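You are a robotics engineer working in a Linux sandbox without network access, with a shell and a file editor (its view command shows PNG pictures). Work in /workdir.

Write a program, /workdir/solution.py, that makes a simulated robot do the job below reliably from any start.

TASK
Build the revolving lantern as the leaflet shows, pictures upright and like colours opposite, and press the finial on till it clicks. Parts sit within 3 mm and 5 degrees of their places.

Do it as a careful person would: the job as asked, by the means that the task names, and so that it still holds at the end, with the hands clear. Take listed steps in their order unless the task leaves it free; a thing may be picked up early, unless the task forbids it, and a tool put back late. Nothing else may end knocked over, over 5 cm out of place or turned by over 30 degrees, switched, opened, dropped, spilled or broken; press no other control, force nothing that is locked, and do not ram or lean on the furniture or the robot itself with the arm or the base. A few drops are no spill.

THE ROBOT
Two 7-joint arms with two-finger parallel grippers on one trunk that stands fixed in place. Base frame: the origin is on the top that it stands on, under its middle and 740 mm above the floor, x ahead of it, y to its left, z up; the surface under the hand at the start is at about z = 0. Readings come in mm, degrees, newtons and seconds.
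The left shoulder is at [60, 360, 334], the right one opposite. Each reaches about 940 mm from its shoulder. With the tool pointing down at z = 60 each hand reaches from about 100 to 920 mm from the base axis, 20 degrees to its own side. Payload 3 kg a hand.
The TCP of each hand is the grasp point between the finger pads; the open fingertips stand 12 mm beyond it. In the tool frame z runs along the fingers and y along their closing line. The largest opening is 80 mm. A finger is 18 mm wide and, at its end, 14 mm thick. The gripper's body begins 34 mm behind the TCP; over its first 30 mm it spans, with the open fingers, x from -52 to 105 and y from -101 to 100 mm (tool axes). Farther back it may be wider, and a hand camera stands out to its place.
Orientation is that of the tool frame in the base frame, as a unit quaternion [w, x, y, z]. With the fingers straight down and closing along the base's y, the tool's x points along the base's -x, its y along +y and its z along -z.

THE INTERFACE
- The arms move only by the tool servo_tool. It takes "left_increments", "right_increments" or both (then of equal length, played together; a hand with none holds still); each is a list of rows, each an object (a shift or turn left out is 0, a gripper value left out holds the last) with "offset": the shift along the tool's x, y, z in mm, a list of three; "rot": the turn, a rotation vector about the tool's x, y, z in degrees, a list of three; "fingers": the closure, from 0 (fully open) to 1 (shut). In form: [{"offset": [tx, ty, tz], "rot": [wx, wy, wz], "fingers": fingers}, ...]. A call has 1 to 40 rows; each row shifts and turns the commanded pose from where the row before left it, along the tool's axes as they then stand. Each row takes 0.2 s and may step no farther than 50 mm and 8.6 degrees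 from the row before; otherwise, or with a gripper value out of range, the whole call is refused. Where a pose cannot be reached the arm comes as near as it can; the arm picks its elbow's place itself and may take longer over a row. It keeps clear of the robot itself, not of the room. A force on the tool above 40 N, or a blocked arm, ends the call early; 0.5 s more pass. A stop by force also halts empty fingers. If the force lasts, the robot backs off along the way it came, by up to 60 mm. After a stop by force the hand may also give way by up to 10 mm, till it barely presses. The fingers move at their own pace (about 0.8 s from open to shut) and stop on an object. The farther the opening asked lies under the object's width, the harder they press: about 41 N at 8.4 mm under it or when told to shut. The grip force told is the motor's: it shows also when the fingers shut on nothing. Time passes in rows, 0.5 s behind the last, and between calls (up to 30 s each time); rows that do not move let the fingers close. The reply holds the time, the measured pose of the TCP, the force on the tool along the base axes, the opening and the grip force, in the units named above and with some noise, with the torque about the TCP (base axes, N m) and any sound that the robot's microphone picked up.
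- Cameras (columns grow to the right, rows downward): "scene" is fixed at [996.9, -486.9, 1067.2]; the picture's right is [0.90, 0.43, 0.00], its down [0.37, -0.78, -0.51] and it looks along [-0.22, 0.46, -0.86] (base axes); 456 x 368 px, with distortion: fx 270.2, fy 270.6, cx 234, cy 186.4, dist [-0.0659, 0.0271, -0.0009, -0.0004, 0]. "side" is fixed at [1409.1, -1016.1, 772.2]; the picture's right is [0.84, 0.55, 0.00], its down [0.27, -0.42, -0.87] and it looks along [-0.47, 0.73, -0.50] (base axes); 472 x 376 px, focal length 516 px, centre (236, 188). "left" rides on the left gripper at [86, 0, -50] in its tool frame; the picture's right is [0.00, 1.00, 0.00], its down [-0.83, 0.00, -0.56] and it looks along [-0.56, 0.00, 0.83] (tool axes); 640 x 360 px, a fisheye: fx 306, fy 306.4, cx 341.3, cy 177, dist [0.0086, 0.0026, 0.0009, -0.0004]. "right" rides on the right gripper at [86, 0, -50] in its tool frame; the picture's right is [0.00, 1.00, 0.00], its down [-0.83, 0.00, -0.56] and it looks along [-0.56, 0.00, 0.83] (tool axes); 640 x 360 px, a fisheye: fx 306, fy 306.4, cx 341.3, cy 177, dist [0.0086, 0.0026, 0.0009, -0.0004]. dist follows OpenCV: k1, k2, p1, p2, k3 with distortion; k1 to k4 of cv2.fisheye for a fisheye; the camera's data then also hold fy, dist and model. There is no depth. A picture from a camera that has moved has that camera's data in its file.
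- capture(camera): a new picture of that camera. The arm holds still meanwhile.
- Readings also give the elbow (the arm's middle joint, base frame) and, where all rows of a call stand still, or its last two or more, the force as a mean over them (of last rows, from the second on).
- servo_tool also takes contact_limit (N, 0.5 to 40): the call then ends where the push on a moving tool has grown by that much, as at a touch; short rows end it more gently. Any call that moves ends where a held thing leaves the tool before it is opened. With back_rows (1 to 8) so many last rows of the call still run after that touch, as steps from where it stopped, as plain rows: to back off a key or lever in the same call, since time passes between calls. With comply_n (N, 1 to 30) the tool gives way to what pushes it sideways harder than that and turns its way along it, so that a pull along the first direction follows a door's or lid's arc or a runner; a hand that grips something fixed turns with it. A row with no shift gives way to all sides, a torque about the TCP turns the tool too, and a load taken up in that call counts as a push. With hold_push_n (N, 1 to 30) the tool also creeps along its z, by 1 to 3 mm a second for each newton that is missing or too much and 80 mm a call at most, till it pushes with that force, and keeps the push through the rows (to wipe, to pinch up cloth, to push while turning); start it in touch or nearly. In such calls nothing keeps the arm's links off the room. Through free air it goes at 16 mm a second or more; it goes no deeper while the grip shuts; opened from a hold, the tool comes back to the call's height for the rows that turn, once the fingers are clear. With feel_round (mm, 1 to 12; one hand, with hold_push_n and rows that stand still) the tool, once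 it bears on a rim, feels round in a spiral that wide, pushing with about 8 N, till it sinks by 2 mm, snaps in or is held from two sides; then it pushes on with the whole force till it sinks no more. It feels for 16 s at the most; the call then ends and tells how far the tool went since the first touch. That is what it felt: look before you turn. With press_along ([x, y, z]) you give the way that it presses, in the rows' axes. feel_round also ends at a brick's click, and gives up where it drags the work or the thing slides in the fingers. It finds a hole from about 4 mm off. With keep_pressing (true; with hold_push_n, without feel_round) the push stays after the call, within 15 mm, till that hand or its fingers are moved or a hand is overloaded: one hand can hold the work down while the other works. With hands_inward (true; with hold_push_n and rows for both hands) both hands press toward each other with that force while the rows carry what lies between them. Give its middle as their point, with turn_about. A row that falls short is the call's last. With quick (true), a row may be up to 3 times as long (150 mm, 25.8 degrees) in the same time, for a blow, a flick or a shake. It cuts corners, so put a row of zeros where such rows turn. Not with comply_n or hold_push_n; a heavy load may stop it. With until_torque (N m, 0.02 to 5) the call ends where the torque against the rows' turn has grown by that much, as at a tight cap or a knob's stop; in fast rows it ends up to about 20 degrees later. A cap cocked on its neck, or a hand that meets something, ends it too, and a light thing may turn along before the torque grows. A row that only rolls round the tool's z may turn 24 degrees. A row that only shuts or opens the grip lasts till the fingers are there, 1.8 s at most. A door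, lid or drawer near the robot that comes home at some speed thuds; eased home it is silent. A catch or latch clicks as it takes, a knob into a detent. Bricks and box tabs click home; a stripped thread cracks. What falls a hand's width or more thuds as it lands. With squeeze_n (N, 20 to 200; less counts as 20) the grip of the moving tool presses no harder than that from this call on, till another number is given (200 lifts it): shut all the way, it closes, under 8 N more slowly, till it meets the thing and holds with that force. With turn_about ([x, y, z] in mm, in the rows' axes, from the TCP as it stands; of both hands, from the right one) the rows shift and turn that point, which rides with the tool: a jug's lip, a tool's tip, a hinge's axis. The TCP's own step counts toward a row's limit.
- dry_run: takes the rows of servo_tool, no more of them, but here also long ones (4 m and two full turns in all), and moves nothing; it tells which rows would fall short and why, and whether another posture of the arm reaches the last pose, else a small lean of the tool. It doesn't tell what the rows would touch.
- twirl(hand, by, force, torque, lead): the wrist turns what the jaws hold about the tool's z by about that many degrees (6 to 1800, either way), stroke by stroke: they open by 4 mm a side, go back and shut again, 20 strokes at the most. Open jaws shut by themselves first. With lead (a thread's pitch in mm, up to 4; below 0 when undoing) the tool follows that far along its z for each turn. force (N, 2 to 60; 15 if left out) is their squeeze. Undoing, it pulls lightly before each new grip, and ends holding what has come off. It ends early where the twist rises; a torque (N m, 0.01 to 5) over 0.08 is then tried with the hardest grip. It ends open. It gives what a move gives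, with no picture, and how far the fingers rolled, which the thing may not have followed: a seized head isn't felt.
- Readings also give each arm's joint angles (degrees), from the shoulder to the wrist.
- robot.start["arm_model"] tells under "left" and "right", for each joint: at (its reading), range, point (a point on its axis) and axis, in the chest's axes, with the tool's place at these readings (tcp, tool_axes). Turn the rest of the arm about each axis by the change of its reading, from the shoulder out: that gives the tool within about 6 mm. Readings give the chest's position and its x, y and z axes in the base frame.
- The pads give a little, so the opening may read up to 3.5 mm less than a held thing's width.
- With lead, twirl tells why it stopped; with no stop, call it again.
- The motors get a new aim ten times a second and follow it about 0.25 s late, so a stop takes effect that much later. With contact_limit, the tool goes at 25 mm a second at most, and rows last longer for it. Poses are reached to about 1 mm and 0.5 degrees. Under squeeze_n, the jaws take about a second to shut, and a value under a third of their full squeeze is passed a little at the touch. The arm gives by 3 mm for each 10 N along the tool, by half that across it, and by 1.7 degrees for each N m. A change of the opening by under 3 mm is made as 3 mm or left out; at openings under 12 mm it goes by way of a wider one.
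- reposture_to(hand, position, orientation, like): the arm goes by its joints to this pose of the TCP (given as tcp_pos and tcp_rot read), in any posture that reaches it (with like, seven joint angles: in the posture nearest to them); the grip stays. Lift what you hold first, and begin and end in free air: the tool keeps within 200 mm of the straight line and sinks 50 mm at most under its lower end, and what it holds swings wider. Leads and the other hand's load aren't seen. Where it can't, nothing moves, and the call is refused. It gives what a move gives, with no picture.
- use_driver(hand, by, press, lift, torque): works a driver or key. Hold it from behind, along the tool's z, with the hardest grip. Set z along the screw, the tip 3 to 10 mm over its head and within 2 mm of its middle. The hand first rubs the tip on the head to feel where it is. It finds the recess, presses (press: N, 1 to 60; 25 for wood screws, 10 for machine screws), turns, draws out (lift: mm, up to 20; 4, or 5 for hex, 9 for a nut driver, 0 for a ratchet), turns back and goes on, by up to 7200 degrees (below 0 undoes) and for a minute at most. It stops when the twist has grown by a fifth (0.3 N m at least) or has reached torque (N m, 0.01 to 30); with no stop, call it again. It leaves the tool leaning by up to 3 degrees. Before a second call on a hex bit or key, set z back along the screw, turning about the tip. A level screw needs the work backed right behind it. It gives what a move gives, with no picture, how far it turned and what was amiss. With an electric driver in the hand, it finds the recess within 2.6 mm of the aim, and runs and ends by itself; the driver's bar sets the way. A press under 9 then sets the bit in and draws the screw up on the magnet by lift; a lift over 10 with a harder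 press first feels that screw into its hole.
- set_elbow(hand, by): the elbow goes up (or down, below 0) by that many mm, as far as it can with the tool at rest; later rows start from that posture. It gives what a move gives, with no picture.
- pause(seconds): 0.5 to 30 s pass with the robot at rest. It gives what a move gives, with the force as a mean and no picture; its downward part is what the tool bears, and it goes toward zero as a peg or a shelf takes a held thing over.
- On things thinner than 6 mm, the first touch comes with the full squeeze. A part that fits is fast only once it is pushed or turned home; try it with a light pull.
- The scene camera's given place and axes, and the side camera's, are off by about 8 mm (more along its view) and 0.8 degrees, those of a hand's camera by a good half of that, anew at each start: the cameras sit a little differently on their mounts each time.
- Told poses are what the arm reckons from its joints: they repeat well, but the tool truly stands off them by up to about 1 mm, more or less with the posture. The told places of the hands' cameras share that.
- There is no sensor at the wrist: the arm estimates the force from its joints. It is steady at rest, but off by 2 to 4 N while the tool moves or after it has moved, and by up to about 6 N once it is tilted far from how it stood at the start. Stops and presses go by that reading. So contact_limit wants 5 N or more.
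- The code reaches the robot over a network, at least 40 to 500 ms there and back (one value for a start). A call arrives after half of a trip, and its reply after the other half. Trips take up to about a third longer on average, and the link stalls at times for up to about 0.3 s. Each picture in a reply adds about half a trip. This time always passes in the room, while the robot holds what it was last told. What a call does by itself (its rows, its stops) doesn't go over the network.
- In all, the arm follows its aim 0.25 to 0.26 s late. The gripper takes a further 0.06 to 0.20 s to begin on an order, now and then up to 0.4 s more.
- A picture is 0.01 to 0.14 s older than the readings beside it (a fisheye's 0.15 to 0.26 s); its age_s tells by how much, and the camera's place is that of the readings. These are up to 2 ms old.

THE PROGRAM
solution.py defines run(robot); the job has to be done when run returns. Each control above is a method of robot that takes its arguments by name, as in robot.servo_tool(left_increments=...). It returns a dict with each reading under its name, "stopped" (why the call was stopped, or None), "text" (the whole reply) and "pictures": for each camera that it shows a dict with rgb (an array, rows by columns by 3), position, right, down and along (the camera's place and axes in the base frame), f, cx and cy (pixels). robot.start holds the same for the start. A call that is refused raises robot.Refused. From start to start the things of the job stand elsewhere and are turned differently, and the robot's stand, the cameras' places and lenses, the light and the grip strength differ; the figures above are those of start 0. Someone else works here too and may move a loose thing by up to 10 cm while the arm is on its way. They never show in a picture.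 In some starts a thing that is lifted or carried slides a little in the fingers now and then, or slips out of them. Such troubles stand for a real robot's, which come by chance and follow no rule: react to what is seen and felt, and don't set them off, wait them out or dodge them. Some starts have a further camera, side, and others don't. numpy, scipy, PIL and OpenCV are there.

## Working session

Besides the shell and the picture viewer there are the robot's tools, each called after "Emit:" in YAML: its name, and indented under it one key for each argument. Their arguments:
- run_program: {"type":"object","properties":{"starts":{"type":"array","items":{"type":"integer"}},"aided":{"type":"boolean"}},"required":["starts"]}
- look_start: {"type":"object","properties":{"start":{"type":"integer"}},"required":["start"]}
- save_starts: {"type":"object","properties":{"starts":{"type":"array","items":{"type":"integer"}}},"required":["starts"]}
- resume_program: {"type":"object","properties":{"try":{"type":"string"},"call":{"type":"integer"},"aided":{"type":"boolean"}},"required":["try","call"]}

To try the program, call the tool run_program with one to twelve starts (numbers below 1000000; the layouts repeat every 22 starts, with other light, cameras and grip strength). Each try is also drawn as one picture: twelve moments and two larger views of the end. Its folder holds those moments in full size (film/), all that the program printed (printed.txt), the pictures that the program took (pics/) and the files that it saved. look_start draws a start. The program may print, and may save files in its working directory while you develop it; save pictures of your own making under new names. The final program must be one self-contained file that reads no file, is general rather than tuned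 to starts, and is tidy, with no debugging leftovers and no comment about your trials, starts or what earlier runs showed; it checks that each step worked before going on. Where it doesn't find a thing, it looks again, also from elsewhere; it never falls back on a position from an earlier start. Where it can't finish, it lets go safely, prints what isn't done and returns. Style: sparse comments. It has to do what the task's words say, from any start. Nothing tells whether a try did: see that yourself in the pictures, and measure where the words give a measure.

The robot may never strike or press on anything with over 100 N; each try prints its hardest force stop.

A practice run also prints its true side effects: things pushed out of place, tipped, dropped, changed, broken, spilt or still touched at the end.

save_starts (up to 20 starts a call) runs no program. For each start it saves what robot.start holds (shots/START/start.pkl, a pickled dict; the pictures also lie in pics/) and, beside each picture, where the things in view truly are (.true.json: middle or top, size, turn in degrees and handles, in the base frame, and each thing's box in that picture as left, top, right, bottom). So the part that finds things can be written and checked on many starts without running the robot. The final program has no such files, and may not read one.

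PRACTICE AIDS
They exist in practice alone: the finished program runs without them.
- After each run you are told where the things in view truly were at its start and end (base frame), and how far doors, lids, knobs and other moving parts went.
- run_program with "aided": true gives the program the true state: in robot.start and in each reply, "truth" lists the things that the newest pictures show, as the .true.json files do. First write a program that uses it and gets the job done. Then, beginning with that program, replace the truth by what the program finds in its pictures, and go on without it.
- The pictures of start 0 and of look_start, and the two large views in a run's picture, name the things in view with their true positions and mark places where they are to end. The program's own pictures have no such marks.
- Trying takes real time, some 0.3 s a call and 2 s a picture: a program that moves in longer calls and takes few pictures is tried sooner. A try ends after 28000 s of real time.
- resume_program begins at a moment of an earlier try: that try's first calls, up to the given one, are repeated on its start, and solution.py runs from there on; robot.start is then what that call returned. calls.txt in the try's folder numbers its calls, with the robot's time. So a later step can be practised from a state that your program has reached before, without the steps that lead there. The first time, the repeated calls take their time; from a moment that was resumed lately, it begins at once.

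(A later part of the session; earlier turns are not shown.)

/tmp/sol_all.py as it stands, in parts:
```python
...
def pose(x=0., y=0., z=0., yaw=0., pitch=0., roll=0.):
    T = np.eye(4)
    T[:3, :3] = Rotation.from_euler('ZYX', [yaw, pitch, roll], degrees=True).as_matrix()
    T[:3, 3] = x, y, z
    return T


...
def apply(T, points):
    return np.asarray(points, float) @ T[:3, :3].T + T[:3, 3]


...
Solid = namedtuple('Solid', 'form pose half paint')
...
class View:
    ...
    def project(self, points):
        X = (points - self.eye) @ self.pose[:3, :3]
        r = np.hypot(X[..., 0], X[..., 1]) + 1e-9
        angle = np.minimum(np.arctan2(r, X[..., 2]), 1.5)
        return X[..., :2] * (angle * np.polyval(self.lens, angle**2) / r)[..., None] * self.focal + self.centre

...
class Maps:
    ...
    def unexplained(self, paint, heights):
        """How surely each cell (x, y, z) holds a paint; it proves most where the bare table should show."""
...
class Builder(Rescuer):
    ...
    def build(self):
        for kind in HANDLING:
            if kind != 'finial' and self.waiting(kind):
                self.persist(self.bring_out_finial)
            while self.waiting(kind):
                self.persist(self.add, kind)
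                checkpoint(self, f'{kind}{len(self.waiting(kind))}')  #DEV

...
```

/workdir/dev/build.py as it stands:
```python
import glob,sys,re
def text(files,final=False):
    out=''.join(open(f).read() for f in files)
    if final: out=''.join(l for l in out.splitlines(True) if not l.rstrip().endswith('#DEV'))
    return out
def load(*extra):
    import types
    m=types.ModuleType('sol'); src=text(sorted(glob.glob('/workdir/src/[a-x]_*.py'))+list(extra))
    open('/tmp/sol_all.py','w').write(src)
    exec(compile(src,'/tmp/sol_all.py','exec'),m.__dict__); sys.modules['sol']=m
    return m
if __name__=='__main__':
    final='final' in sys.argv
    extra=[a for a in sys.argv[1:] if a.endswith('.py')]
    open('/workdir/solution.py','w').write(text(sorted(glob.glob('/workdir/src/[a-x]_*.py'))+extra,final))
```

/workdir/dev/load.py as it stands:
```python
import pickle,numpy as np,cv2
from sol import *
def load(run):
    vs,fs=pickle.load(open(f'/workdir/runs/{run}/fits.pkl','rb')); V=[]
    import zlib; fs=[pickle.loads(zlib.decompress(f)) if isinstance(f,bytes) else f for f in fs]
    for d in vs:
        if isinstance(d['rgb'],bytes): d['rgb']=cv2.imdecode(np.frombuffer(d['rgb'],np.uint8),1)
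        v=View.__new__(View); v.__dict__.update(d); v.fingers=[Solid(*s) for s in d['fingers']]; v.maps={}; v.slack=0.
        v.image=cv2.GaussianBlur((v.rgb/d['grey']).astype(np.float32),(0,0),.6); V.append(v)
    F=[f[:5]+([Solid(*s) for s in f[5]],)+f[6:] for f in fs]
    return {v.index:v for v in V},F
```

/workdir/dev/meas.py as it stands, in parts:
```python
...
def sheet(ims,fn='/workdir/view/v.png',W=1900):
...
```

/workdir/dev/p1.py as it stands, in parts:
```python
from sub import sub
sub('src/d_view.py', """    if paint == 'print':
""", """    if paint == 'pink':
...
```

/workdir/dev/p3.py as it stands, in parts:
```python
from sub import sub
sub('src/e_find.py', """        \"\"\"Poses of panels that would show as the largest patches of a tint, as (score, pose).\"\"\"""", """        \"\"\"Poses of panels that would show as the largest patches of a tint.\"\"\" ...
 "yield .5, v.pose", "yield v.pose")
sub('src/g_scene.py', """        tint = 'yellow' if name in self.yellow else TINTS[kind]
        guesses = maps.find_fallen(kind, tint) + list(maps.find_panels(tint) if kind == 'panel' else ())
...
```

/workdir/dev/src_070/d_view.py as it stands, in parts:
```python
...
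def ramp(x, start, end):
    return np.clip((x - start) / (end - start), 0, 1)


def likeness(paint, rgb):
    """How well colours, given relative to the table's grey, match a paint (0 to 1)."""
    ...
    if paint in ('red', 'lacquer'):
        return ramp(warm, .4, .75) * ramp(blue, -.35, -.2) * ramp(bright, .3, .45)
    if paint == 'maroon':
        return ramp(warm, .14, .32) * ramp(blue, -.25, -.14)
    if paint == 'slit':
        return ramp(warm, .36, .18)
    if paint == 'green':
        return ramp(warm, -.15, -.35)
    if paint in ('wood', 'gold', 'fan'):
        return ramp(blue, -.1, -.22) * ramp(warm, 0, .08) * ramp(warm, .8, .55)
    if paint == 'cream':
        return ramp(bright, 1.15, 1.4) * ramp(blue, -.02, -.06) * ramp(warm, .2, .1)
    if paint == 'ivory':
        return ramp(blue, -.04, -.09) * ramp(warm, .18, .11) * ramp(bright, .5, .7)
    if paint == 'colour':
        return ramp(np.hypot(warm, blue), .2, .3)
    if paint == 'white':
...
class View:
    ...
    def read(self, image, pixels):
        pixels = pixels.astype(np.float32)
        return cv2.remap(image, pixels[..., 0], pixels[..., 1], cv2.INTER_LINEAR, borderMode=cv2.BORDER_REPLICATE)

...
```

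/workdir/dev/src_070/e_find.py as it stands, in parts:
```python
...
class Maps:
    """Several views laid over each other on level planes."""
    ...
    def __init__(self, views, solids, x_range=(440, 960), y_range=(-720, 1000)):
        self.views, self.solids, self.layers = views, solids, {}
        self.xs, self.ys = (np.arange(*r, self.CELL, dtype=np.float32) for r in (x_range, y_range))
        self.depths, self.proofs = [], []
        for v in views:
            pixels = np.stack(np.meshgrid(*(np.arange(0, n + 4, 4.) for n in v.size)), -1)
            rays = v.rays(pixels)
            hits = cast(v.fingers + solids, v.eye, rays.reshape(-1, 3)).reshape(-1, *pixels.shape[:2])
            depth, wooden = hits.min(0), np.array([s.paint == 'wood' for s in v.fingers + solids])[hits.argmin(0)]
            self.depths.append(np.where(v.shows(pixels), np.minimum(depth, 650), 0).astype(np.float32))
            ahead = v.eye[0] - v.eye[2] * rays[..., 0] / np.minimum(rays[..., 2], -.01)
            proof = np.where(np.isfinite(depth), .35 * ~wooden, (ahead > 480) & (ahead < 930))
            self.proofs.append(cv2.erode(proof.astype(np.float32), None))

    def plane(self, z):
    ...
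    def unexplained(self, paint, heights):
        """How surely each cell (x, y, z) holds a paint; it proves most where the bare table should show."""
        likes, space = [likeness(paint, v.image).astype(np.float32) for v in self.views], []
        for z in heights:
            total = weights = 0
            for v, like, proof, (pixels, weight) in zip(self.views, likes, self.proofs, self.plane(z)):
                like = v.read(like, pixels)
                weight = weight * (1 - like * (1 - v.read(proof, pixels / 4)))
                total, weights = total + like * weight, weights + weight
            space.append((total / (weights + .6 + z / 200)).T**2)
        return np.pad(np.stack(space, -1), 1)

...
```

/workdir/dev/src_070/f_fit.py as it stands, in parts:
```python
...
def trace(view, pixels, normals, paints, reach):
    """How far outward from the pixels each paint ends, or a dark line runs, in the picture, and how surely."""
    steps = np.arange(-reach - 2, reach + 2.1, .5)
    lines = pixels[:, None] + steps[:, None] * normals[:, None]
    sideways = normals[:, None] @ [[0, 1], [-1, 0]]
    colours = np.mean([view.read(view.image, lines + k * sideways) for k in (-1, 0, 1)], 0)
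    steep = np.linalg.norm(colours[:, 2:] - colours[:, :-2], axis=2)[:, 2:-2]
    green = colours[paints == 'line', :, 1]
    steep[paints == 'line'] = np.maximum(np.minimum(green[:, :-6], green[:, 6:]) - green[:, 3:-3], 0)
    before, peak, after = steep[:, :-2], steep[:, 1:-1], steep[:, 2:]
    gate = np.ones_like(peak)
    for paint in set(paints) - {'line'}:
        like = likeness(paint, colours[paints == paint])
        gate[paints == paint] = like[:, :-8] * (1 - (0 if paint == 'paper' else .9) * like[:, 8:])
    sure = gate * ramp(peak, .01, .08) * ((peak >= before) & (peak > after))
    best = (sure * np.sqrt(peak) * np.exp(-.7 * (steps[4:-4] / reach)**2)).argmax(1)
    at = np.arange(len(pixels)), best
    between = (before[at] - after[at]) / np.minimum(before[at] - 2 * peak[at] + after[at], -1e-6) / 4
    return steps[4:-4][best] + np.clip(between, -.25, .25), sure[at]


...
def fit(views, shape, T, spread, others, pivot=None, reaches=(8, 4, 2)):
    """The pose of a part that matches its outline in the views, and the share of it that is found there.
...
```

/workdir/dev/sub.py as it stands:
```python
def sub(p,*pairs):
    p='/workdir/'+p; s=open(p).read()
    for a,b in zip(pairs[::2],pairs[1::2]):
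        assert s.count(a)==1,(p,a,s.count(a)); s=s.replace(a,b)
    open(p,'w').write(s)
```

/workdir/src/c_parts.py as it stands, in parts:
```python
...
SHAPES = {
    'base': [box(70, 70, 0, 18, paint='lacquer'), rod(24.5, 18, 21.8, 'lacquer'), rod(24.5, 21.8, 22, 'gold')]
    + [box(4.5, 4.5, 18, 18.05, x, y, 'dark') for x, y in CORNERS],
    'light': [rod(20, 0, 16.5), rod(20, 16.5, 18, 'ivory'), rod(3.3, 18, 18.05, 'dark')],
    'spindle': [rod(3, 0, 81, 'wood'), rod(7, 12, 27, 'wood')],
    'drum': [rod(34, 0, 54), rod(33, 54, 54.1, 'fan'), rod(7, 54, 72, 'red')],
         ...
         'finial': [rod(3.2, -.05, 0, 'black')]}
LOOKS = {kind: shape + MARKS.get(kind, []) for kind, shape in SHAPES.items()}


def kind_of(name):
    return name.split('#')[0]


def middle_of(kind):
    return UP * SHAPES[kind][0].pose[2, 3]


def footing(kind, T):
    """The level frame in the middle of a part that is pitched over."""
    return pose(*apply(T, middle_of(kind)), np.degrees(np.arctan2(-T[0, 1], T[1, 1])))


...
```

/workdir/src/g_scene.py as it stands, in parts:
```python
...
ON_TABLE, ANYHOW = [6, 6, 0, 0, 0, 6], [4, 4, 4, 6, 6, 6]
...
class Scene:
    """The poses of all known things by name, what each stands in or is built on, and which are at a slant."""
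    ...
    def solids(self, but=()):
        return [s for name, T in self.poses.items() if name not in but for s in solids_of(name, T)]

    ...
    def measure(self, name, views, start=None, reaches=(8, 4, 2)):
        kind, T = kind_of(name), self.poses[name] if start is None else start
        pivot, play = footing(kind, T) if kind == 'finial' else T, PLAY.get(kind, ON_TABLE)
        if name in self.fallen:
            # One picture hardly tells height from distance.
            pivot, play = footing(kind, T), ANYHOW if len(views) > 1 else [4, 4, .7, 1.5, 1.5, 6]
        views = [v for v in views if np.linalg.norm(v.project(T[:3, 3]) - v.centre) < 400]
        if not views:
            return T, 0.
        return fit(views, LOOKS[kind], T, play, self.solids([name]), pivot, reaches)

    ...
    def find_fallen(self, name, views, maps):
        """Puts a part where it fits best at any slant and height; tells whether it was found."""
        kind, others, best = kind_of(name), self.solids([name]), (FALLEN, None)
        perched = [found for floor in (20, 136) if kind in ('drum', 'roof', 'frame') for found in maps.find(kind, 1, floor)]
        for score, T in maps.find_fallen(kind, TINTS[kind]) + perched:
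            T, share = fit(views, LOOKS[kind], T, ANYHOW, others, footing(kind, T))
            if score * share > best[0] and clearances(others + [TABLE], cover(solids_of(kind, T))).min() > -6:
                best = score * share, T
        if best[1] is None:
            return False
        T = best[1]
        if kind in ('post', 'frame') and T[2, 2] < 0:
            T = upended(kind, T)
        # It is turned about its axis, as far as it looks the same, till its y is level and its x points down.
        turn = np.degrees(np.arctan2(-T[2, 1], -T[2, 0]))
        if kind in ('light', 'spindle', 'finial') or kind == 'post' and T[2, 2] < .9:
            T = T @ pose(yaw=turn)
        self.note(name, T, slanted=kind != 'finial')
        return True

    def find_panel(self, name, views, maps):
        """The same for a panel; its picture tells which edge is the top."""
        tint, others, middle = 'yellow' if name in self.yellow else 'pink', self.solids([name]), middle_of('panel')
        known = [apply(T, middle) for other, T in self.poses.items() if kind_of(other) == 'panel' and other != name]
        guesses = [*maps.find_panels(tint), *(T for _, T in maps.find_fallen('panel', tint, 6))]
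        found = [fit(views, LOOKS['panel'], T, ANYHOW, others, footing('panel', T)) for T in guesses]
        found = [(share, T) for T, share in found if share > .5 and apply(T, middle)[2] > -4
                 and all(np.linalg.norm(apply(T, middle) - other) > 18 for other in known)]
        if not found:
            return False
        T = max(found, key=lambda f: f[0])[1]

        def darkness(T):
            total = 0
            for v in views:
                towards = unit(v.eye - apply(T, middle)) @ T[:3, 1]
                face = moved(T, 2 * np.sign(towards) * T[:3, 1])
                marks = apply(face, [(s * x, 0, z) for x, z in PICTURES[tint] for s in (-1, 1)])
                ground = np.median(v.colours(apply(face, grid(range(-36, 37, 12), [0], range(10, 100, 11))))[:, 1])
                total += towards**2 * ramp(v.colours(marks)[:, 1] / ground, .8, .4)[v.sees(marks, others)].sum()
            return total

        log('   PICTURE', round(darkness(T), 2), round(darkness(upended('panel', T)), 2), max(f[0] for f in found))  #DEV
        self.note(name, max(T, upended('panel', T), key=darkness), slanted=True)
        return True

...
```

```bash
cd /workdir/runs; for r in 067 068 069 070 071; do echo "## $r"; cut -c1-330 ${r}_start2/printed.txt | head -16; done; cat ../dev/x14.py | cut -c1-200; head -3 071_start2/calls.txt; tail -2 065_start2/calls.txt; grep "==" 065_start2/log.txt 068_start2/log.txt
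```

```text
## 067
{'name': 'lantern base', 'centre': [687.0, -79.0, 11.0], 'size': [140.0, 140.0, 22.0], 'yaw': 96.0, 'tilt': 0, 'foot_top_z': [0.0, 22.0]}
at [ 546.57 -127.8     0.57] 0.9677357319247933 -27.533171782077854 [14.33  1.43  1.43] [('lantern base', [687.0, -79.0, 11.0], 96.0, 0), ('pink lantern', [547.0, -128.0, 2.0], -57.0, 90)]
at [ 559.15 -124.61    2.68] 0.3778298264227541 -18.754063211562677 [ 1.75 -1.76 -0.68] [('lantern base', [687.0, -79.0, 11.0], 96.0, 0), ('pink lantern', [554.0, -127.0, 2.0], -65.0, 90)]
at [ 555.57 -126.      1.03] 0.9437727191178074 -12.084159518201242 [ 5.34 -0.37  0.97] [('lantern base', [687.0, -79.0, 11.0], 96.0, 0), ('pink lantern', [556.0, -126.0, 2.0], -72.0, 90)]
at [ 559.24 -126.29    0.15] 0.8644977220549033 -5.160036294316423 [ 1.66 -0.08  1.85] [('lantern base', [687.0, -79.0, 11.0], 96.0, 0), ('pink lantern', [560.0, -126.0, 2.0], -79.0, 90)]
right [0. 0. 0. 0. 0. 0.]
left [0. 0. 0. 0. 0. 0.]
Traceback (most recent call last):
  File "solution.py", line 2187, in run
    _, hand, tool, q = best
    ^^^^^^^^^^^^^^^^
ValueError: not enough values to unpack (expected 4, got 1)

## 068
right [0.79 0.83 0.96 0.77 0.   0.22]
left [0.   0.95 0.81 0.97 0.   0.17]
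Traceback (most recent call last):
  File "solution.py", line 2179, in run
    b.fingers(hand, 50); b.approach(hand, q); checkpoint(b, 'ready'); print(hand, truth(b, hand))
                                              ~~~~~~~~~~^^^^^^^^^^^^
  File "solution.py", line 2147, in checkpoint
    pickle.dump((d, self.scene.__dict__, LAST[0]), open(f'cp_{tag}.pkl', 'wb')); log(f'== {tag} call {LAST[0]} t {self.state["time_s"]}')
    ~~~~~~~~~~~^^^^^^^^^^^^^^^^^^^^^^^^^^^^^^^^^^^^^^^^^^^^^^^^^^^^^^^^^^^^^^^^
AttributeError: Can't get local object 'run.<locals>.<lambda>'

## 069
right [0.79 0.83 0.96 0.77 0.   0.22]
left [0.   0.95 0.81 0.97 0.   0.17]
left [('lantern base', [687.0, -79.0, 11.0], 96.0, 0), ('pink lantern', [559.0, -127.0, 2.0], -80.0, 90)]
down [  -0.05 -107.34   16.  ] [-0.7  0.9  2.3]
0 [-0.7 -0.2  0.5] [('lantern base', [690.0, -78.0, 11.0], 97.0, 0), ('pink lantern', [571.0, -126.0, 2.0], -83.0, 90)]
5 [-0.3 -0.1 -0.1] [('lantern base', [691.0, -78.0, 11.0], 97.0, 0), ('pink lantern', [571.0, -126.0, 2.0], -83.0, 90)]
15 [-0.1 -0.4 -0.4] [('lantern base', [691.0, -78.0, 11.0], 97.0, 0), ('pink lantern', [571.0, -126.0, 2.0], -83.0, 90)]
30 [-0.7  0.4 -0.2] [('lantern base', [691.0, -78.0, 11.0], 97.0, 0), ('pink lantern', [571.0, -126.0, 2.0], -83.0, 90)]
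50 [-0.7 -0.7  0.5] [('lantern base', [691.0, -78.0, 11.0], 97.0, 0), ('pink lantern', [571.0, -126.0, 2.0], -83.0, 90)]
70 [-0.5  0.   0.9] [('lantern base', [691.0, -78.0, 11.0], 97.0, 0), ('pink lantern', [571.0, -126.0, 2.0], -83.0, 90)]
85 [0.  0.6 1.4] [('lantern base', [691.0, -78.0, 11.0], 97.0, 0), ('pink lantern', [571.0, -126.0, 2.0], -83.0, 90)]
95 [ 0.1 -0.9  0.3] [('lantern base', [691.0, -78.0, 11.0], 97.0, 0), ('pink lantern', [571.0, -126.0, 2.0], -83.0, 90)]
up [('lantern base', [691.0, -78.0, 11.0], 97.0, 0), ('pink lantern', [571.0, -126.0, 2.0], -83.0, 90)]
0.0 [('lantern base', [691.0, -78.0, 11.0], 97.0, 0), ('pink lantern', [571.0, -126.0, 2.0], -83.0, 90)]
0.0 [('lantern base', [691.0, -78.0, 11.0], 97.0, 0), ('pink lantern', [571.0, -126.0, 2.0], -83.0, 90)]
## 070
down [  0.21 -92.91  15.9 ] [-1.2  0.7 -0.3]
5 50 [-0.9  0.3  0.5] [([697.0, -76.0, 11.0], 97.0, 0), ([578.0, -125.0, 2.0], -83.0, 90)]
[([697.0, -76.0, 11.0], 97.0, 0), ([578.0, -125.0, 2.0], -83.0, 90)]
down [ -0.02 -77.56  15.  ] [-0.3 -0.6 -0.1]
2.5 80 [-0.7  0.5  0.6] [([702.0, -75.0, 11.0], 97.0, 0), ([583.0, -124.0, 2.0], -83.0, 90)]
[([702.0, -75.0, 11.0], 97.0, 0), ([583.0, -124.0, 2.0], -83.0, 90)]
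down [  0.33 -78.01  14.8 ] [-0.5 -0.4  4.4]
2.5 80 [-1.8 -0.7 -0.9] [([708.0, -74.0, 11.0], 98.0, 0), ([589.0, -124.0, 2.0], -82.0, 90)]
[([708.0, -74.0, 11.0], 98.0, 0), ([589.0, -124.0, 2.0], -82.0, 90)]
## 071
down [  0.48 -82.46  15.9 ] [-1.2  0.2  0.4]
8 0 [  0.68 -75.13  15.8 ] [-1.7 -0.3  0.1] [([691.0, -78.0, 11.0], 0, [0.0, 22.0]), ([571.0, -127.0, 2.0], 90, [0.0, 4.0])]
10 0 [  0.28 -72.66  15.9 ] [-1.6  0.5  0.5] [([693.0, -77.0, 11.0], 0, [0.0, 22.0]), ([574.0, -126.0, 2.0], 90, [0.0, 4.0])]
11 0.5 [  0.45 -71.27  17.1 ] [-1.3 -0.1 -0.8] [([695.0, -77.0, 11.0], 0, [0.0, 22.0]), ([575.0, -126.0, 2.0], 89, [0.0, 5.0])]
12 1 [  0.14 -70.53  16.8 ] [-1.8 -0.7 -0.1] [([695.0, -77.0, 11.0], 0, [0.0, 22.0]), ([576.0, -126.0, 2.0], 90, [0.0, 5.0])]
13 1.5 [  0.82 -69.91  16.9 ] [-1.4 -0.4  0.4] [([696.0, -77.0, 11.0], 0, [0.0, 22.0]), ([576.0, -126.0, 2.0], 90, [0.0, 4.0])]
14 2 [  0.18 -67.71  17.7 ] [-1.6  0.5  0.1] [([698.0, -76.0, 11.0], 0, [0.0, 22.0]), ([578.0, -125.0, 2.0], 90, [0.0, 5.0])]
15 3 [  0.86 -67.09  19.3 ] [-1.1  1.1  0. ] [([698.0, -76.0, 11.0], 0, [0.0, 22.0]), ([579.0, -126.0, 3.0], 89, [0.0, 6.0])]
16 4 [  1.05 -67.22  20.1 ] [-0.5  0.6  0.2] [([698.0, -76.0, 11.0], 0, [0.0, 22.0]), ([579.0, -126.0, 2.0], 90, [0.0, 4.0])]
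17 6 [ -0.47 -65.62  21.  ] [0.  0.  0.3] [([698.0, -76.0, 11.0], 0, [0.0, 22.0]), ([579.0, -126.0, 2.0], 90, [0.0, 4.0])]
18 8 [  1.05 -64.7   24.8 ] [-0.9  0.5  0.1] [([698.0, -76.0, 11.0], 0, [0.0, 22.0]), ([579.0, -126.0, 2.0], 90, [0.0, 4.0])]
def truth(b, hand, word='lantern panel'):
    r = b.robot.capture(camera=hand); NCALL[0] += 1
    return [(t['centre'], t.get('tilt'), t['foot_top_z']) for t in r.get('truth') or [] if (word in t['name'] and t['centre'][0] < 700) or 'base' in t['name']]
def run(robot):
    b = Builder(robot); restore(b, BLOB); name = 'panel#1'; hand = 'left'
    try:
        b.nudge(hand, 30 * UP); b.fingers(hand, 50)
        for roll, gap, lift, slope in ((4, 70, 0, 1),):
            H = pose(691, -78, 0, 7) @ pose(-70, -35, 0, -90); L = 109
            tools = [H @ pose(y=-L + gap / 2 - 1 - 8, z=17, roll=roll) @ tool_pose((0, 0, 0), 0, 0, s) for s in (0, 180)]
            tool = min(tools, key=lambda G: abs(yaw_of(inv(b.tool(hand)) @ G)))
            b.glide(hand, moved(tool, 25 * UP), 80, gap=gap)
            b.glide(hand, moved(tool, 5 * UP), 40); b.glide(hand, moved(tool, -6 * UP), 8, contact_limit=5)
            print('down', (inv(H) @ b.tool(hand))[:3, 3], b.force(hand))
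            start = moved(b.tool(hand), lift * UP)
            for y, z in [(8, 0), (10, 0), (11, .5), (12, 1), (13, 1.5), (14, 2), (15, 3), (16, 4), (17, 6), (18, 8)]:
                b.glide(hand, moved(start, H[:3, :3] @ [0, y, z]), 12); print(y, z, (inv(H) @ b.tool(hand))[:3, 3], b.force(hand), truth(b, hand))
    except Exception: print(traceback.format_exc()[-600:])
    finally: dump()
1 1.6 s servo_tool
2 3.0 s servo_tool
3 4.8 s reposture_to
152 328.1 s pause
153 328.2 s capture
065_start2/log.txt:== laid call 108 t 223.9
```

```bash
cd /workdir; ls runs/074_start0/ runs/074_start1 | tr '\n' ' '; sed -n '622,707p' runs/074_start0/log.txt | grep -E "view|fit.*share 0.[2-9]" | cut -c1-170 | sed -E 's/ +/ /g' | tail -32; sed -n '1024,1101p' runs/074_start1/log.txt | grep -E "view" | tr '\n' ' ';  sed -n '2907,3382p' runs/074_start4/log.txt | grep -E "view" | tr '\n' ' '; cat dev/t80.py; cat dev/meas.py | head -30
```

```text
runs/074_start0/: calls.txt cp_drum0.pkl cp_light0.pkl cp_seek267.pkl cp_seek313.pkl cp_seek87.pkl cp_spindle0.pkl cp_survey.pkl film film.png fits.pkl found_267.pkl found_313.pkl found_87.pkl log.txt pics printed.txt solution.py text.txt  runs/074_start1: calls.txt cp_drum0.pkl cp_light0.pkl cp_post3.pkl cp_seek242.pkl cp_seek303.pkl cp_seek327.pkl cp_seek374.pkl cp_seek471.pkl cp_spindle0.pkl cp_survey.pkl film film.png fits.pkl found_242.pkl found_303.pkl found_327.pkl found_374.pkl found_471.pkl log.txt pics printed.txt solution.py text.txt  view 57 left
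 view 58 left
 view 59 left
 fit 256 post v[57, 58, 59] share 0.28 d[-0.01 0.11 -0. -2.44 -0.18 -0.01] at [769.97 172.85 6.82] yaw 79.3 lean 2.4
 view 60 right
 fit 261 post v[57, 58, 59, 60] share 0.20 d[-0. 0.1 -0. -2.4 -0.03 -0.01] at [769.97 172.85 6.82] yaw 79.3 lean 2.4
 view 61 right
 view 62 left
 view 63 left
  view 86 left   view 87 left   view 88 left   view 89 left   view 90 left   view 91 left   view 92 right   view 111 left   view 112 left   view 113 left   view 114 left   view 115 left   view 116 left   view 117 right # offline rescue on the cached scenes
import build,sys
build.load('/workdir/dev/hooks.py')
from sol import *
import sol,time,pickle
LOG=[]; sol.log=lambda *a: LOG.append(' '.join(map(str,a)))
class Rob:
    class Refused(Exception): pass
class M(Builder):
    def __init__(self,sc,clutter):
        r=Rob(); r.start=pickle.load(open('/workdir/shots/0/start.pkl','rb')); super().__init__(r); self.scene.__dict__.update(sc)
        self.clutter=[Solid(*c) for c in clutter]; self.q={h:self.posture(h,*PARKING) for h in HANDS}; self.g=dict.fromkeys(HANDS,80.)
    def tool(self,h): return self.arms[h].frames(self.q[h])[0,7]
    def joints(self,h): return self.q[h]
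    def gap(self,h): return self.g[h]
    def call(self,control,**k):
        if control=='reposture_to': self.q[k['hand']]=self.arms[k['hand']].from_readings(k['like'])
    def glide(self,h,T,*a,**k):
        q=self.arms[h].follow(self.q[h][None],T[None],6)[0]
        if np.isnan(q[0]): LOG.append(f'SHORTFALL {h} {T[:3,3]}'); raise Failed('falls short')
        self.q[h]=q
    def fingers(self,h,g,**k): self.g[h]=g or HANDLING[kind_of(self.target)].width
    def locate(self,*a): return True
    def inspect(self,hand):
        self.approach(hand, self.posture(hand, MEETING, 0, 0, 0))
        self.travel(OTHER[hand], self.posture(OTHER[hand], MEETING + [0, -190, 70], 90, 35, 180))
    def insert(self,*a): LOG.append('IN')
def cases():
    for i,r,name,sc,cl in pickle.load(open('panels_all.pkl','rb')): yield f'P{i}',name,sc,cl
    for i,(r,name,found,sc,cl,im) in enumerate(pickle.load(open('drops_all.pkl','rb'))):
        if found and kind_of(name) in ('post','spindle','finial'): yield f'D{i}',name,sc,cl
if __name__=='__main__':
  for n,(tag,name,sc,cl) in enumerate(cases()):
    if sys.argv[1] in '01' and n%2!=int(sys.argv[1]) or sys.argv[1] not in '01' and tag not in sys.argv: continue
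    b=M(sc,cl); b.target=name; LOG.clear(); t=time.time(); T=b.scene.poses[name]
    try: r=b.toppled(name) and b.salvage(name)
    except Failed as e: r=repr(e)
    print(tag,name,apply(T,middle_of(kind_of(name))).round(),'n' if 'panel' in name else 'z',round(np.degrees(np.arccos(abs(T[2,1 if 'panel' in name else 2])))),r,f'{time.time()-t:.0f}s',' | '.join(l.replace('array','') for l in LOG if not l.startswith('ROUTE') or ' 25 ' not in l),flush=True)
from vis import *
import os
def cal(run):
    V=load(run); fn=f'/workdir/runs/{run}/M.pkl'
    if os.path.exists(fn): M=pickle.load(open(fn,'rb'))
    else: M=calibrate(V); pickle.dump(M,open(fn,'wb'))
    for v in V: v.mount(M[v.hand])
    return V
def ortho(v,o,ex,ey,xr,yr,res,step=10,gam=1):
    xs=np.arange(xr[0],xr[1],1/res); ys=np.arange(yr[1],yr[0],-1/res)
    P=np.array(o,float)+xs[None,:,None]*np.array(ex,float)+ys[:,None,None]*np.array(ey,float)
    uv=v.project(P).astype(np.float32)
    im=cv2.remap(v.rgb[:,:,::-1],uv[...,0],uv[...,1],cv2.INTER_CUBIC)
    im=(255*(im/255.)**gam).astype(np.uint8); ov=im.copy()
    for x in range(int(np.ceil(xr[0]/step))*step,int(xr[1]),step):
        c=int(round((x-xr[0])*res)); cv2.line(ov,(c,0),(c,len(ys)),(255,255,0),1); cv2.putText(im,str(x),(c+1,10),0,.35,(255,0,0),1)
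    for y in range(int(np.ceil(yr[0]/step))*step,int(yr[1]),step):
        c=int(round((yr[1]-y)*res)); cv2.line(ov,(0,c),(len(xs),c),(255,255,0),1); cv2.putText(im,str(y),(0,c-1),0,.35,(255,0,0),1)
    return cv2.addWeighted(im,.7,ov,.3,0)
def ax(yaw): a=np.radians(yaw); return np.array([np.cos(a),np.sin(a),0]),np.array([-np.sin(a),np.cos(a),0])
Z=np.array([0,0,1.])
def side(v,o,xr,yr,res,step=10,gam=1):
    d=np.array(o,float)-v.p; d[2]=0; d/=np.linalg.norm(d)
    return ortho(v,o,np.cross(d,Z),Z,xr,yr,res,step,gam)
def sheet(ims,fn='/workdir/view/v.png',W=1900):
    rows=[[]];w=0
    for im in ims:
        if w+im.shape[1]>W and rows[-1]: rows.append([]);w=0
        rows[-1].append(im);w+=im.shape[1]
    Wm=max(sum(i.shape[1] for i in r) for r in rows); out=[]
```

```bash
cd /workdir/dev; cat > t91.py <<'E'
import build,sys
build.load()
from load import *
from meas import sheet
ims=[]
for run,idx,p in (('074_start0',(57,58,59,60),(754,136,26)),('074_start1',(86,87,88,89),(752,250,26)),('074_start4',(111,112,113,114),(775,340,70))):
    V,F=load(run)
    for i in idx:
        v=V[i]; c=v.project(np.array(p,float)); x=int(np.clip(c[0]-100,0,440)); y=int(np.clip(c[1]-80,0,200))
        im=cv2.resize(v.rgb[y:y+160,x:x+200,::-1],None,fx=1.6,fy=1.6,interpolation=cv2.INTER_CUBIC); ims.append(np.ascontiguousarray(im))
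sheet(ims,W=1300)
E
python t91.py
```

```text
(no output)
```

View /workdir/view/v.png

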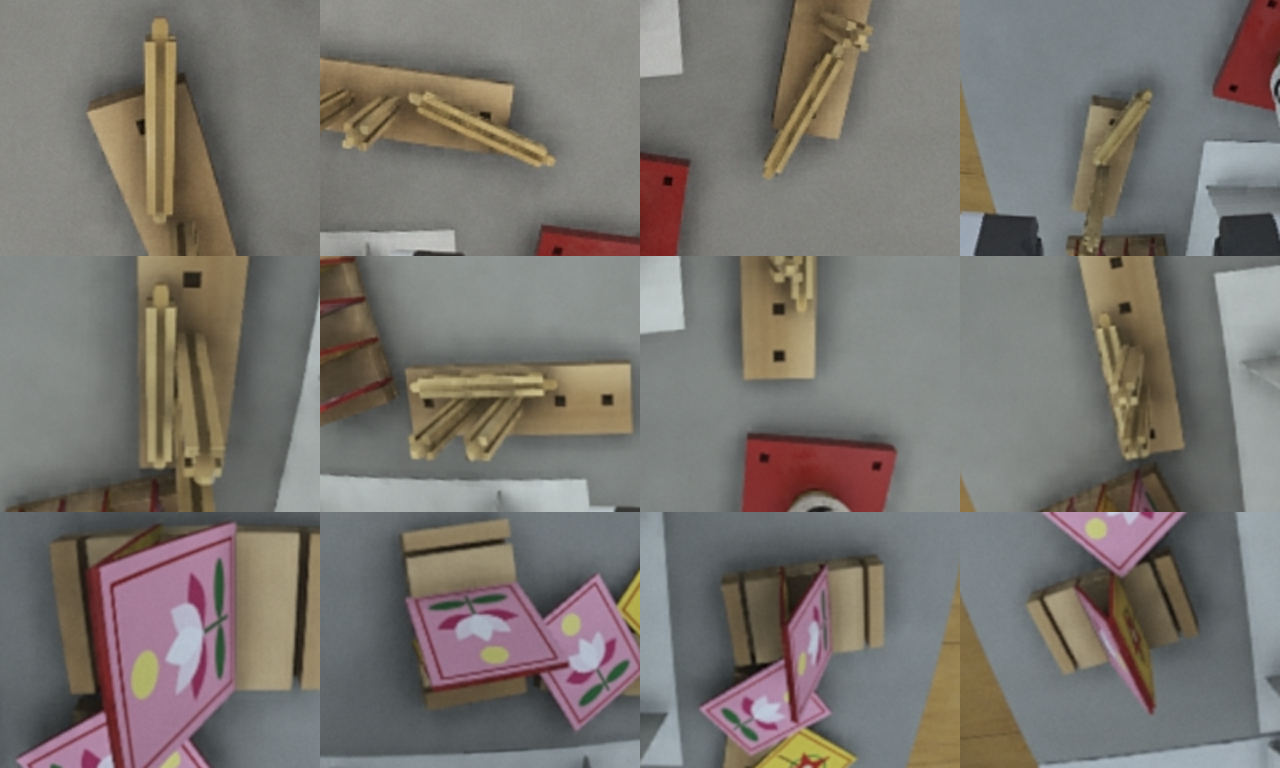

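```bash
cd /workdir/dev; ls ../runs/*/found_*.pkl | cut -d/ -f3 | uniq -c | tr '\n' ' '; cat > t92.py <<'E'
# offline find_fallen / find_panel on recorded searches
import build,sys,re,glob,os,time,pickle
build.load('/workdir/dev/hooks.py')
import sol; sol.log=lambda *a:0
from load import *
def cases():
    for d in sorted(glob.glob('/workdir/runs/0*/')):
        fs=sorted(glob.glob(d+'found_*.pkl'),key=lambda f:int(re.findall(r'\d+',f)[-1]))
        if not fs: continue
        views,out=[],[]
        for l in open(d+'log.txt'):
            if l.startswith(('TROUBLE','STROKE','NOTE dropped','DROP')): views=[]
            elif l.startswith('  view'): views.append(int(l.split()[1]))
            elif 'FOUND' in l: out.append(views[-7:]); views=[]
        for f,v in zip(fs,out):
            if len(v)==7: yield d.split('/')[-2],f,v
if __name__=='__main__':
  last=None
  for n,(run,f,idx) in enumerate(cases()):
    name,sc,cl=pickle.load(open(f,'rb')); kind=kind_of(name)
    if sys.argv[1] in 'ab':
        if kind not in sys.argv[2] or hash(n)%2!='ab'.index(sys.argv[1]): continue
    elif str(n) not in sys.argv: continue
    if run!=last: V,F=load(run); last=run
    s=Scene(); s.__dict__.update(sc); T0=s.poses[name]; was=name in s.fallen; c=apply(T0,middle_of(kind)); s.fallen.discard(name); t=time.time()
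    views=[V[i] for i in idx]
    maps=Maps(views,s.solids([name])+[Solid(*x) for x in cl],(max(c[0]-220,460),min(max(c[0],600)+220,960)),(c[1]-220,c[1]+220))
    ok=(s.find_panel if kind=='panel' else s.find_fallen)(name,views,maps); T=s.poses[name]
    print(n,run,name,'was',was,c.round(),'now',ok,apply(T,middle_of(kind)).round(1),T[:3,2].round(2),round(s.measure(name,views)[1],2),getattr(s,'dbg',''),f'{time.time()-t:.0f}s',flush=True)
E
cd ..; cat > /tmp/e.py <<'E'
from sub import sub
sub('src/g_scene.py', """        known = [apply(T, middle) for other, T in self.poses.items() if kind_of(other) == 'panel' and other != name]
""", """        known = [apply(T, middle) for other, T in self.poses.items()
                 if kind_of(other) == 'panel' and other != name and (other in self.yellow) == (name in self.yellow)]
""",
"""        return fit(views, LOOKS[kind], T, play, self.solids([name]), pivot, reaches)""",
"""        return fit(views, (STRAY if name in self.fallen else LOOKS)[kind], T, play, self.solids([name]), pivot, reaches)""",
"""            T, share = fit(views, LOOKS[kind], T, ANYHOW, others, footing(kind, T))
            if score""", """            T, share = fit(views, STRAY[kind], T, ANYHOW, others, footing(kind, T))
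            self.dbg = sorted(getattr(self, 'dbg', []) + [(round(score * share, 2), round(share, 2), *apply(T, middle_of(kind)).round().astype(int).tolist())])[-4:]  #DEV
            if score""")
sub('src/c_parts.py', """for kind, shape in SHAPES.items()}
""", """for kind, shape in SHAPES.items()}
# A wooden part that has fallen may lie on wood.
STRAY = {kind: [s._replace(paint='timber') if s.paint == 'wood' else s for s in shape] for kind, shape in LOOKS.items()}
""")
sub('src/d_view.py', "if paint in ('wood', 'gold', 'fan'):", "if paint in ('wood', 'timber', 'gold', 'fan'):")
sub('src/f_fit.py', "(0 if paint == 'paper' else .9)", "{'paper': 0, 'timber': .55}.get(paint, .9)")
sub('src/e_find.py', """        self.depths, self.proofs = [], []
""", """        self.depths, self.proofs, self.plain = [], [], []
""", """            proof = np.where(np.isfinite(depth), .35 * ~wooden, (ahead > 480) & (ahead < 930))
            self.proofs.append(cv2.erode(proof.astype(np.float32), None))
""", """            proof = np.where(np.isfinite(depth), .35, (ahead > 480) & (ahead < 930))
            self.proofs.append(cv2.erode(proof.astype(np.float32), None))
            # Before a wooden stand, a wooden part shows by its edges alone.
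            relief = cv2.morphologyEx(v.image[..., 1], cv2.MORPH_GRADIENT, np.ones((5, 5))) / (v.image[..., 1] + .1)
            self.plain.append(v.read(wooden.astype(np.float32), np.indices(v.size).T / 4) * ramp(relief, .25, .1))
""", """        likes, space = [likeness(paint, v.image).astype(np.float32) for v in self.views], []
""", """        likes = [np.float32(likeness(paint, v.image) * (1 - plain * (paint == 'wood'))) for v, plain in zip(self.views, self.plain)]
        space = []
""")
E
cp -r src dev/src_074; cd dev; PYTHONPATH=. python - <<'E'
import os; os.chdir('/workdir'); exec(open('/tmp/e.py').read())
E
export OMP_NUM_THREADS=1 OPENBLAS_NUM_THREADS=1; (python t92.py a post,spindle,finial > /tmp/a.txt 2>&1 & sleep 2; python t92.py b post,spindle,finial > /tmp/b.txt 2>&1; wait); cat /tmp/a.txt /tmp/b.txt | sort -n | sed -E 's/np.float[0-9]*\(([^)]*)\)/\1/g; s/ +/ /g'
```

```text
      5 073_start131       3 074_start0       5 074_start1       7 074_start10       5 074_start3       5 074_start4       9 074_start5       9 074_start6       4 074_start8 3 074_start0 post#0 was False [732. 105. 151.] now True [754.9 135.4 26.8] [0.47 0.88 0. ] 0.7 [(0.28, 0.64, 755, 135, 26), (0.28, 0.7, 755, 135, 27), (0.29, 0.71, 755, 135, 27), (0.3, 0.69, 755, 135, 27)] 12s
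4 074_start1 post#0 was True [743. -59. 26.] now True [742.2 -59.3 26. ] [ 0.99 -0.12 0. ] 0.8 [(0.19, 0.69, 742, -60, 27), (0.2, 0.77, 742, -59, 26), (0.2, 0.8, 742, -59, 26), (0.22, 0.8, 742, -59, 26)] 13s
5 074_start1 post#3 was True [656. 87. 10.] now True [656.4 86.9 10. ] [1. 0.04 0.02] 0.8 [(0.55, 0.79, 657, 87, 10), (0.56, 0.8, 656, 87, 10), (0.56, 0.82, 656, 87, 10), (0.57, 0.82, 656, 87, 10)] 9s
6 074_start1 post#0 was False [752. 180. 175.] now False [751.7 180.3 175.3] [0.01 0. 1. ] 0.05 [(0.11, 0.46, 755, 201, 26), (0.11, 0.47, 753, 204, 41), (0.12, 0.46, 751, 207, 50), (0.12, 0.5, 753, 214, 24)] 11s
11 074_start3 post#2 was True [698. 135. 8.] now True [696.9 132.8 8.3] [0.28 0.96 0. ] 0.78 [(0.49, 0.79, 697, 133, 8), (0.5, 0.78, 697, 133, 8), (0.5, 0.81, 697, 132, 8), (0.52, 0.8, 697, 133, 8)] 10s
12 074_start3 post#0 was True [512. 67. 8.] now True [511.5 66.7 7.4] [-0.43 0.9 0.01] 0.79 [(0.42, 0.76, 512, 66, 7), (0.42, 0.82, 512, 66, 8), (0.44, 0.82, 512, 66, 8), (0.47, 0.83, 511, 67, 7)] 9s
13 074_start3 post#1 was True [ 678. -212. 7.] now True [ 678. -211.5 6.5] [ 0.23 -0.97 0.01] 0.83 [(0.54, 0.78, 678, -211, 6), (0.54, 0.79, 678, -211, 7), (0.54, 0.8, 678, -211, 7), (0.56, 0.85, 678, -212, 7)] 10s
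14 074_start3 post#3 was True [689. 127. 66.] now True [689.5 127.4 66.4] [-0.01 -0. 1. ] 0.72 [(0.36, 0.71, 690, 128, 67), (0.37, 0.69, 689, 127, 66), (0.38, 0.7, 689, 127, 66), (0.38, 0.72, 689, 127, 66)] 11s
15 074_start3 post#0 was True [535. 84. 11.] now True [536. 83.9 10. ] [ 0.58 -0.81 0.01] 0.72 [(0.43, 0.72, 537, 84, 9), (0.44, 0.71, 537, 83, 9), (0.44, 0.74, 536, 84, 10), (0.44, 0.76, 536, 84, 10)] 9s
21 074_start5 post#0 was True [ 764. -174. 24.] now True [ 764.2 -174.4 23.7] [0.3 0.95 0.07] 0.83 [(0.48, 0.83, 764, -175, 23), (0.48, 0.83, 764, -174, 23), (0.48, 0.85, 764, -175, 24), (0.5, 0.89, 764, -174, 24)] 10s
22 074_start5 post#3 was True [537. 136. 11.] now True [536.7 136.4 10.8] [0.86 0.52 0.01] 0.81 [(0.28, 0.77, 537, 136, 11), (0.28, 0.78, 537, 136, 11), (0.28, 0.78, 537, 136, 11), (0.28, 0.81, 537, 136, 11)] 11s
23 074_start5 post#1 was True [764. -31. 25.] now True [763.9 -30.6 26.2] [-0.23 0.97 0.01] 0.84 [(0.32, 0.83, 764, -31, 25), (0.32, 0.84, 764, -31, 25), (0.33, 0.86, 764, -31, 26), (0.34, 0.85, 764, -31, 26)] 10s
24 074_start5 post#2 was True [682. 170. 7.] now True [681.8 169.9 7.3] [0.26 0.97 0.02] 0.83 [(0.59, 0.86, 682, 170, 7), (0.59, 0.86, 682, 170, 9), (0.6, 0.85, 683, 170, 8), (0.61, 0.86, 682, 170, 7)] 10s
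25 074_start5 post#1 was True [671. -85. 25.] now True [670.8 -85.6 25. ] [-0.27 0.96 0.01] 0.85 [(0.32, 0.86, 671, -85, 25), (0.33, 0.85, 671, -85, 25), (0.33, 0.86, 671, -86, 25), (0.33, 0.86, 671, -85, 25)] 10s
31 074_start8 post#0 was True [546. 166. 8.] now True [545.4 166.3 8.7] [0.76 0.64 0.01] 0.72 [(0.48, 0.77, 545, 166, 8), (0.49, 0.74, 545, 166, 8), (0.5, 0.74, 545, 166, 9), (0.5, 0.74, 546, 166, 8)] 12s
32 074_start8 post#3 was True [756. 430. 16.] now True [755.4 426.2 17.5] [-0.08 -0.98 0.19] 0.76 [(0.39, 0.74, 755, 426, 17), (0.39, 0.78, 756, 426, 16), (0.4, 0.75, 756, 426, 16), (0.41, 0.81, 755, 426, 17)] 12s
33 074_start8 post#1 was True [726. 136. 9.] now True [725.7 135.7 8.7] [-0.7 0.71 0.01] 0.82 [(0.53, 0.8, 726, 136, 9), (0.54, 0.81, 726, 136, 9), (0.56, 0.85, 726, 136, 9), (0.56, 0.86, 726, 136, 9)] 12s
34 074_start8 post#2 was True [637. 240. 16.] now True [637. 240. 15.2] [-0.46 -0.88 0.12] 0.77 [(0.36, 0.77, 637, 240, 17), (0.38, 0.78, 637, 240, 15), (0.38, 0.79, 637, 240, 17), (0.4, 0.8, 637, 240, 15)] 13s
```

```bash
cd /workdir/dev; cat > t93.py <<'E'
from t92 import *
from meas import sheet
run,f,idx=list(cases())[6]
name,sc,cl=pickle.load(open(f,'rb')); kind='post'; V,F=load(run)
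s=Scene(); s.__dict__.update(sc); c=np.array([752,180,175.]); views=[V[i] for i in idx]
maps=Maps(views,s.solids([name])+[Solid(*x) for x in cl],(max(c[0]-220,460),min(max(c[0],600)+220,960)),(c[1]-220,c[1]+220))
sp=maps.unexplained('wood',range(0,60,2))
ims=[cv2.resize(np.uint8(np.clip(sp[70:150,90:190,k]*400,0,255)),None,fx=3,fy=3)[...,None].repeat(3,2) for k in (9,12,14,16,19)]
for v,p in list(zip(views,maps.plain))[:4]:
    c=v.project(np.array([752,250,26.])); x=int(np.clip(c[0]-100,0,440)); y=int(np.clip(c[1]-80,0,200))
    ims.append(cv2.resize(np.uint8(255*likeness('wood',v.image)*(1-p))[y:y+160,x:x+200],None,fx=1.6,fy=1.6)[...,None].repeat(3,2))
sheet(ims,W=1500)
for sc_,T in maps.find_fallen('post','wood'): print(round(sc_,2),apply(T,middle_of('post')).round(),T[:3,2].round(2))
T=pose(752,250,26,89,90)@pose(z=-66); T,sh=fit(views,STRAY['post'],T,ANYHOW,s.solids([name]),footing('post',T)); print(apply(T,middle_of('post')),sh)
E
python t93.py
```

```text
0.27 [754. 219.  27.] [-0.01 -1.   -0.01]
0.26 [752. 221.  27.] [-0.26 -0.96 -0.06]
0.26 [745. 200.  27.] [-0.22 -0.98 -0.01]
0.26 [742. 196.  29.] [-0.3  -0.95 -0.08]
0.25 [751. 203.  45.] [ 0.14 -0.2  -0.97]
0.25 [752. 218.  30.] [-0.2  -0.98  0.02]
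0.25 [756. 237.  28.] [ 0.11  0.99 -0.01]
0.25 [743. 182.  27.] [0.23 0.97 0.02]
0.24 [745. 194.  37.] [-0.16 -0.63 -0.76]
0.24 [747. 198.  30.] [0.29 0.96 0.05]
0.24 [750. 202.  36.] [ 0.27 -0.07 -0.96]
0.24 [750. 200.  43.] [-0.06 -0.31 -0.95]
0.24 [751. 198.  26.] [-0.31 -0.95 -0.1 ]
0.24 [751. 211.  32.] [-0.15 -0.98  0.14]
0.24 [753. 229.  28.] [ 0.28  0.96 -0.03]
0.24 [750. 239.  26.] [ 0.03  1.   -0.04]
[755.28 250.8   28.64] 0.5383291000512657
```

View /workdir/view/v.png

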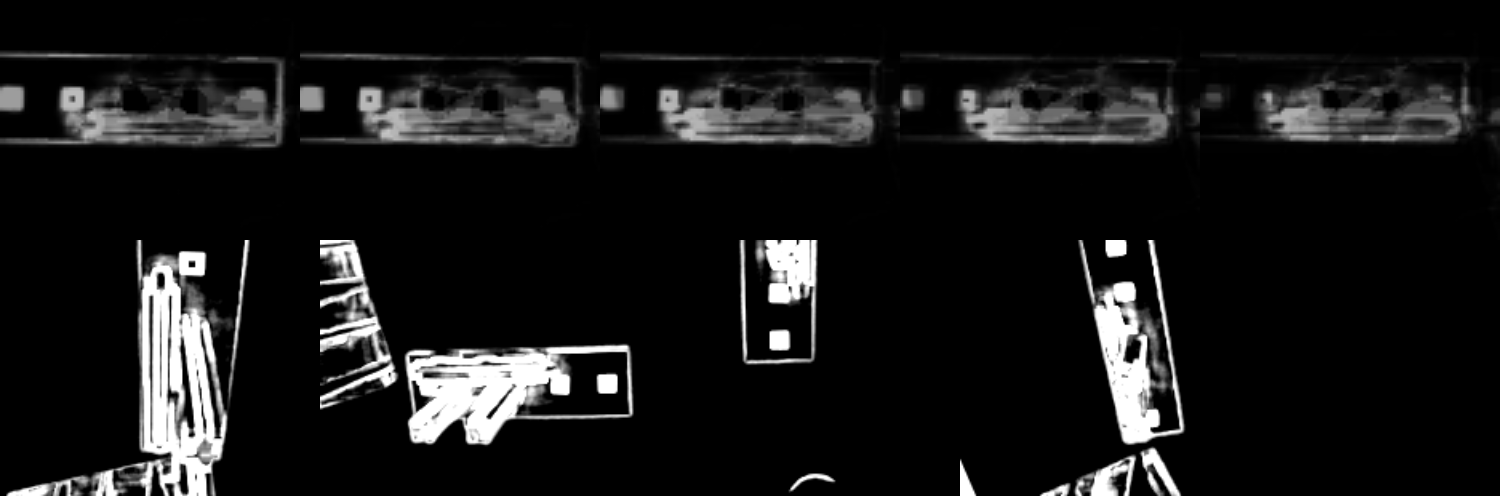

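```bash
cd /workdir; cat > /tmp/e.py <<'E'
from sub import sub
sub('src/e_find.py', """            proof = np.where(np.isfinite(depth), .35, (ahead > 480) & (ahead < 930))
""", """            proof = np.where(np.isfinite(depth), .35 + np.where(wooden, np.where(broad, .35, -.35), 0), (ahead > 480) & (ahead < 930))
""", """            depth, wooden = hits.min(0), np.array([s.paint == 'wood' for s in v.fingers + solids])[hits.argmin(0)]
""", """            depth = hits.min(0)
            wooden, broad = np.array([(s.paint == 'wood', s.half[0] > 20) for s in v.fingers + solids]).T[:, hits.argmin(0)]
""", "np.ones((5, 5))) / (v.image", "np.ones((7, 7))) / (v.image", "v.read(wooden.astype(np.float32),", "v.read(np.float32(wooden & broad),")
E
PYTHONPATH=dev python /tmp/e.py; cd dev; python t93.py; python t92.py 3 6 4 23| sed -E 's/np.float[0-9]*\(([^)]*)\)/\1/g; s/ +/ /g'
```

```text
0.45 [755. 218.  26.] [-0.   -1.    0.02]
0.42 [757. 240.  27.] [-0.04  1.   -0.  ]
0.42 [756. 216.  30.] [ 0.03 -0.99 -0.17]
0.42 [755. 231.  28.] [ 0.03 -1.   -0.06]
0.42 [744. 179.  27.] [ 0.23  0.97 -0.  ]
0.42 [757. 239.  28.] [ 0.02 -1.    0.01]
0.41 [749. 199.  27.] [-0.24 -0.97  0.01]
0.41 [755. 261.  27.] [ 0.13 -0.99  0.02]
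0.4 [752. 206.  27.] [-0.09 -1.   -0.02]
0.4 [753. 216.  27.] [-0.08 -0.99 -0.07]
0.4 [755. 222.  34.] [ 0.   -0.94 -0.34]
0.4 [757. 236.  28.] [0.08 1.   0.03]
0.4 [755. 230.  26.] [ 0.06  1.   -0.07]
0.39 [749. 201.  30.] [-0.26 -0.96  0.09]
0.39 [751. 219.  26.] [-0.23 -0.97 -0.04]
0.39 [756. 268.  28.] [ 0.12 -0.99  0.04]
[755.28 250.8   28.64] 0.5383291000512657
3 074_start0 post#0 was False [732. 105. 151.] now True [753.7 136.1 27. ] [-0.46 -0.89 0.01] 0.69 [(0.36, 0.67, 755, 135, 27), (0.38, 0.69, 755, 135, 27), (0.39, 0.69, 755, 135, 27), (0.4, 0.7, 754, 136, 27)] 14s
4 074_start1 post#0 was True [743. -59. 26.] now True [742.5 -58.3 27.2] [-0.99 0.12 0.01] 0.8 [(0.2, 0.81, 743, -59, 26), (0.21, 0.83, 743, -59, 26), (0.22, 0.81, 743, -59, 26), (0.22, 0.82, 743, -58, 27)] 11s
6 074_start1 post#0 was False [752. 180. 175.] now True [755. 244.9 28.8] [-0.01 -1. 0.03] 0.52 [(0.21, 0.47, 755, 215, 18), (0.21, 0.51, 755, 249, 25), (0.21, 0.52, 755, 254, 26), (0.22, 0.51, 755, 245, 29)] 15s
23 074_start5 post#1 was True [764. -31. 25.] now True [764. -30.6 25.3] [-0.23 0.97 0.01] 0.84 [(0.31, 0.81, 764, -31, 25), (0.31, 0.84, 764, -31, 25), (0.32, 0.83, 764, -31, 25), (0.32, 0.86, 764, -31, 26)] 16s
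```

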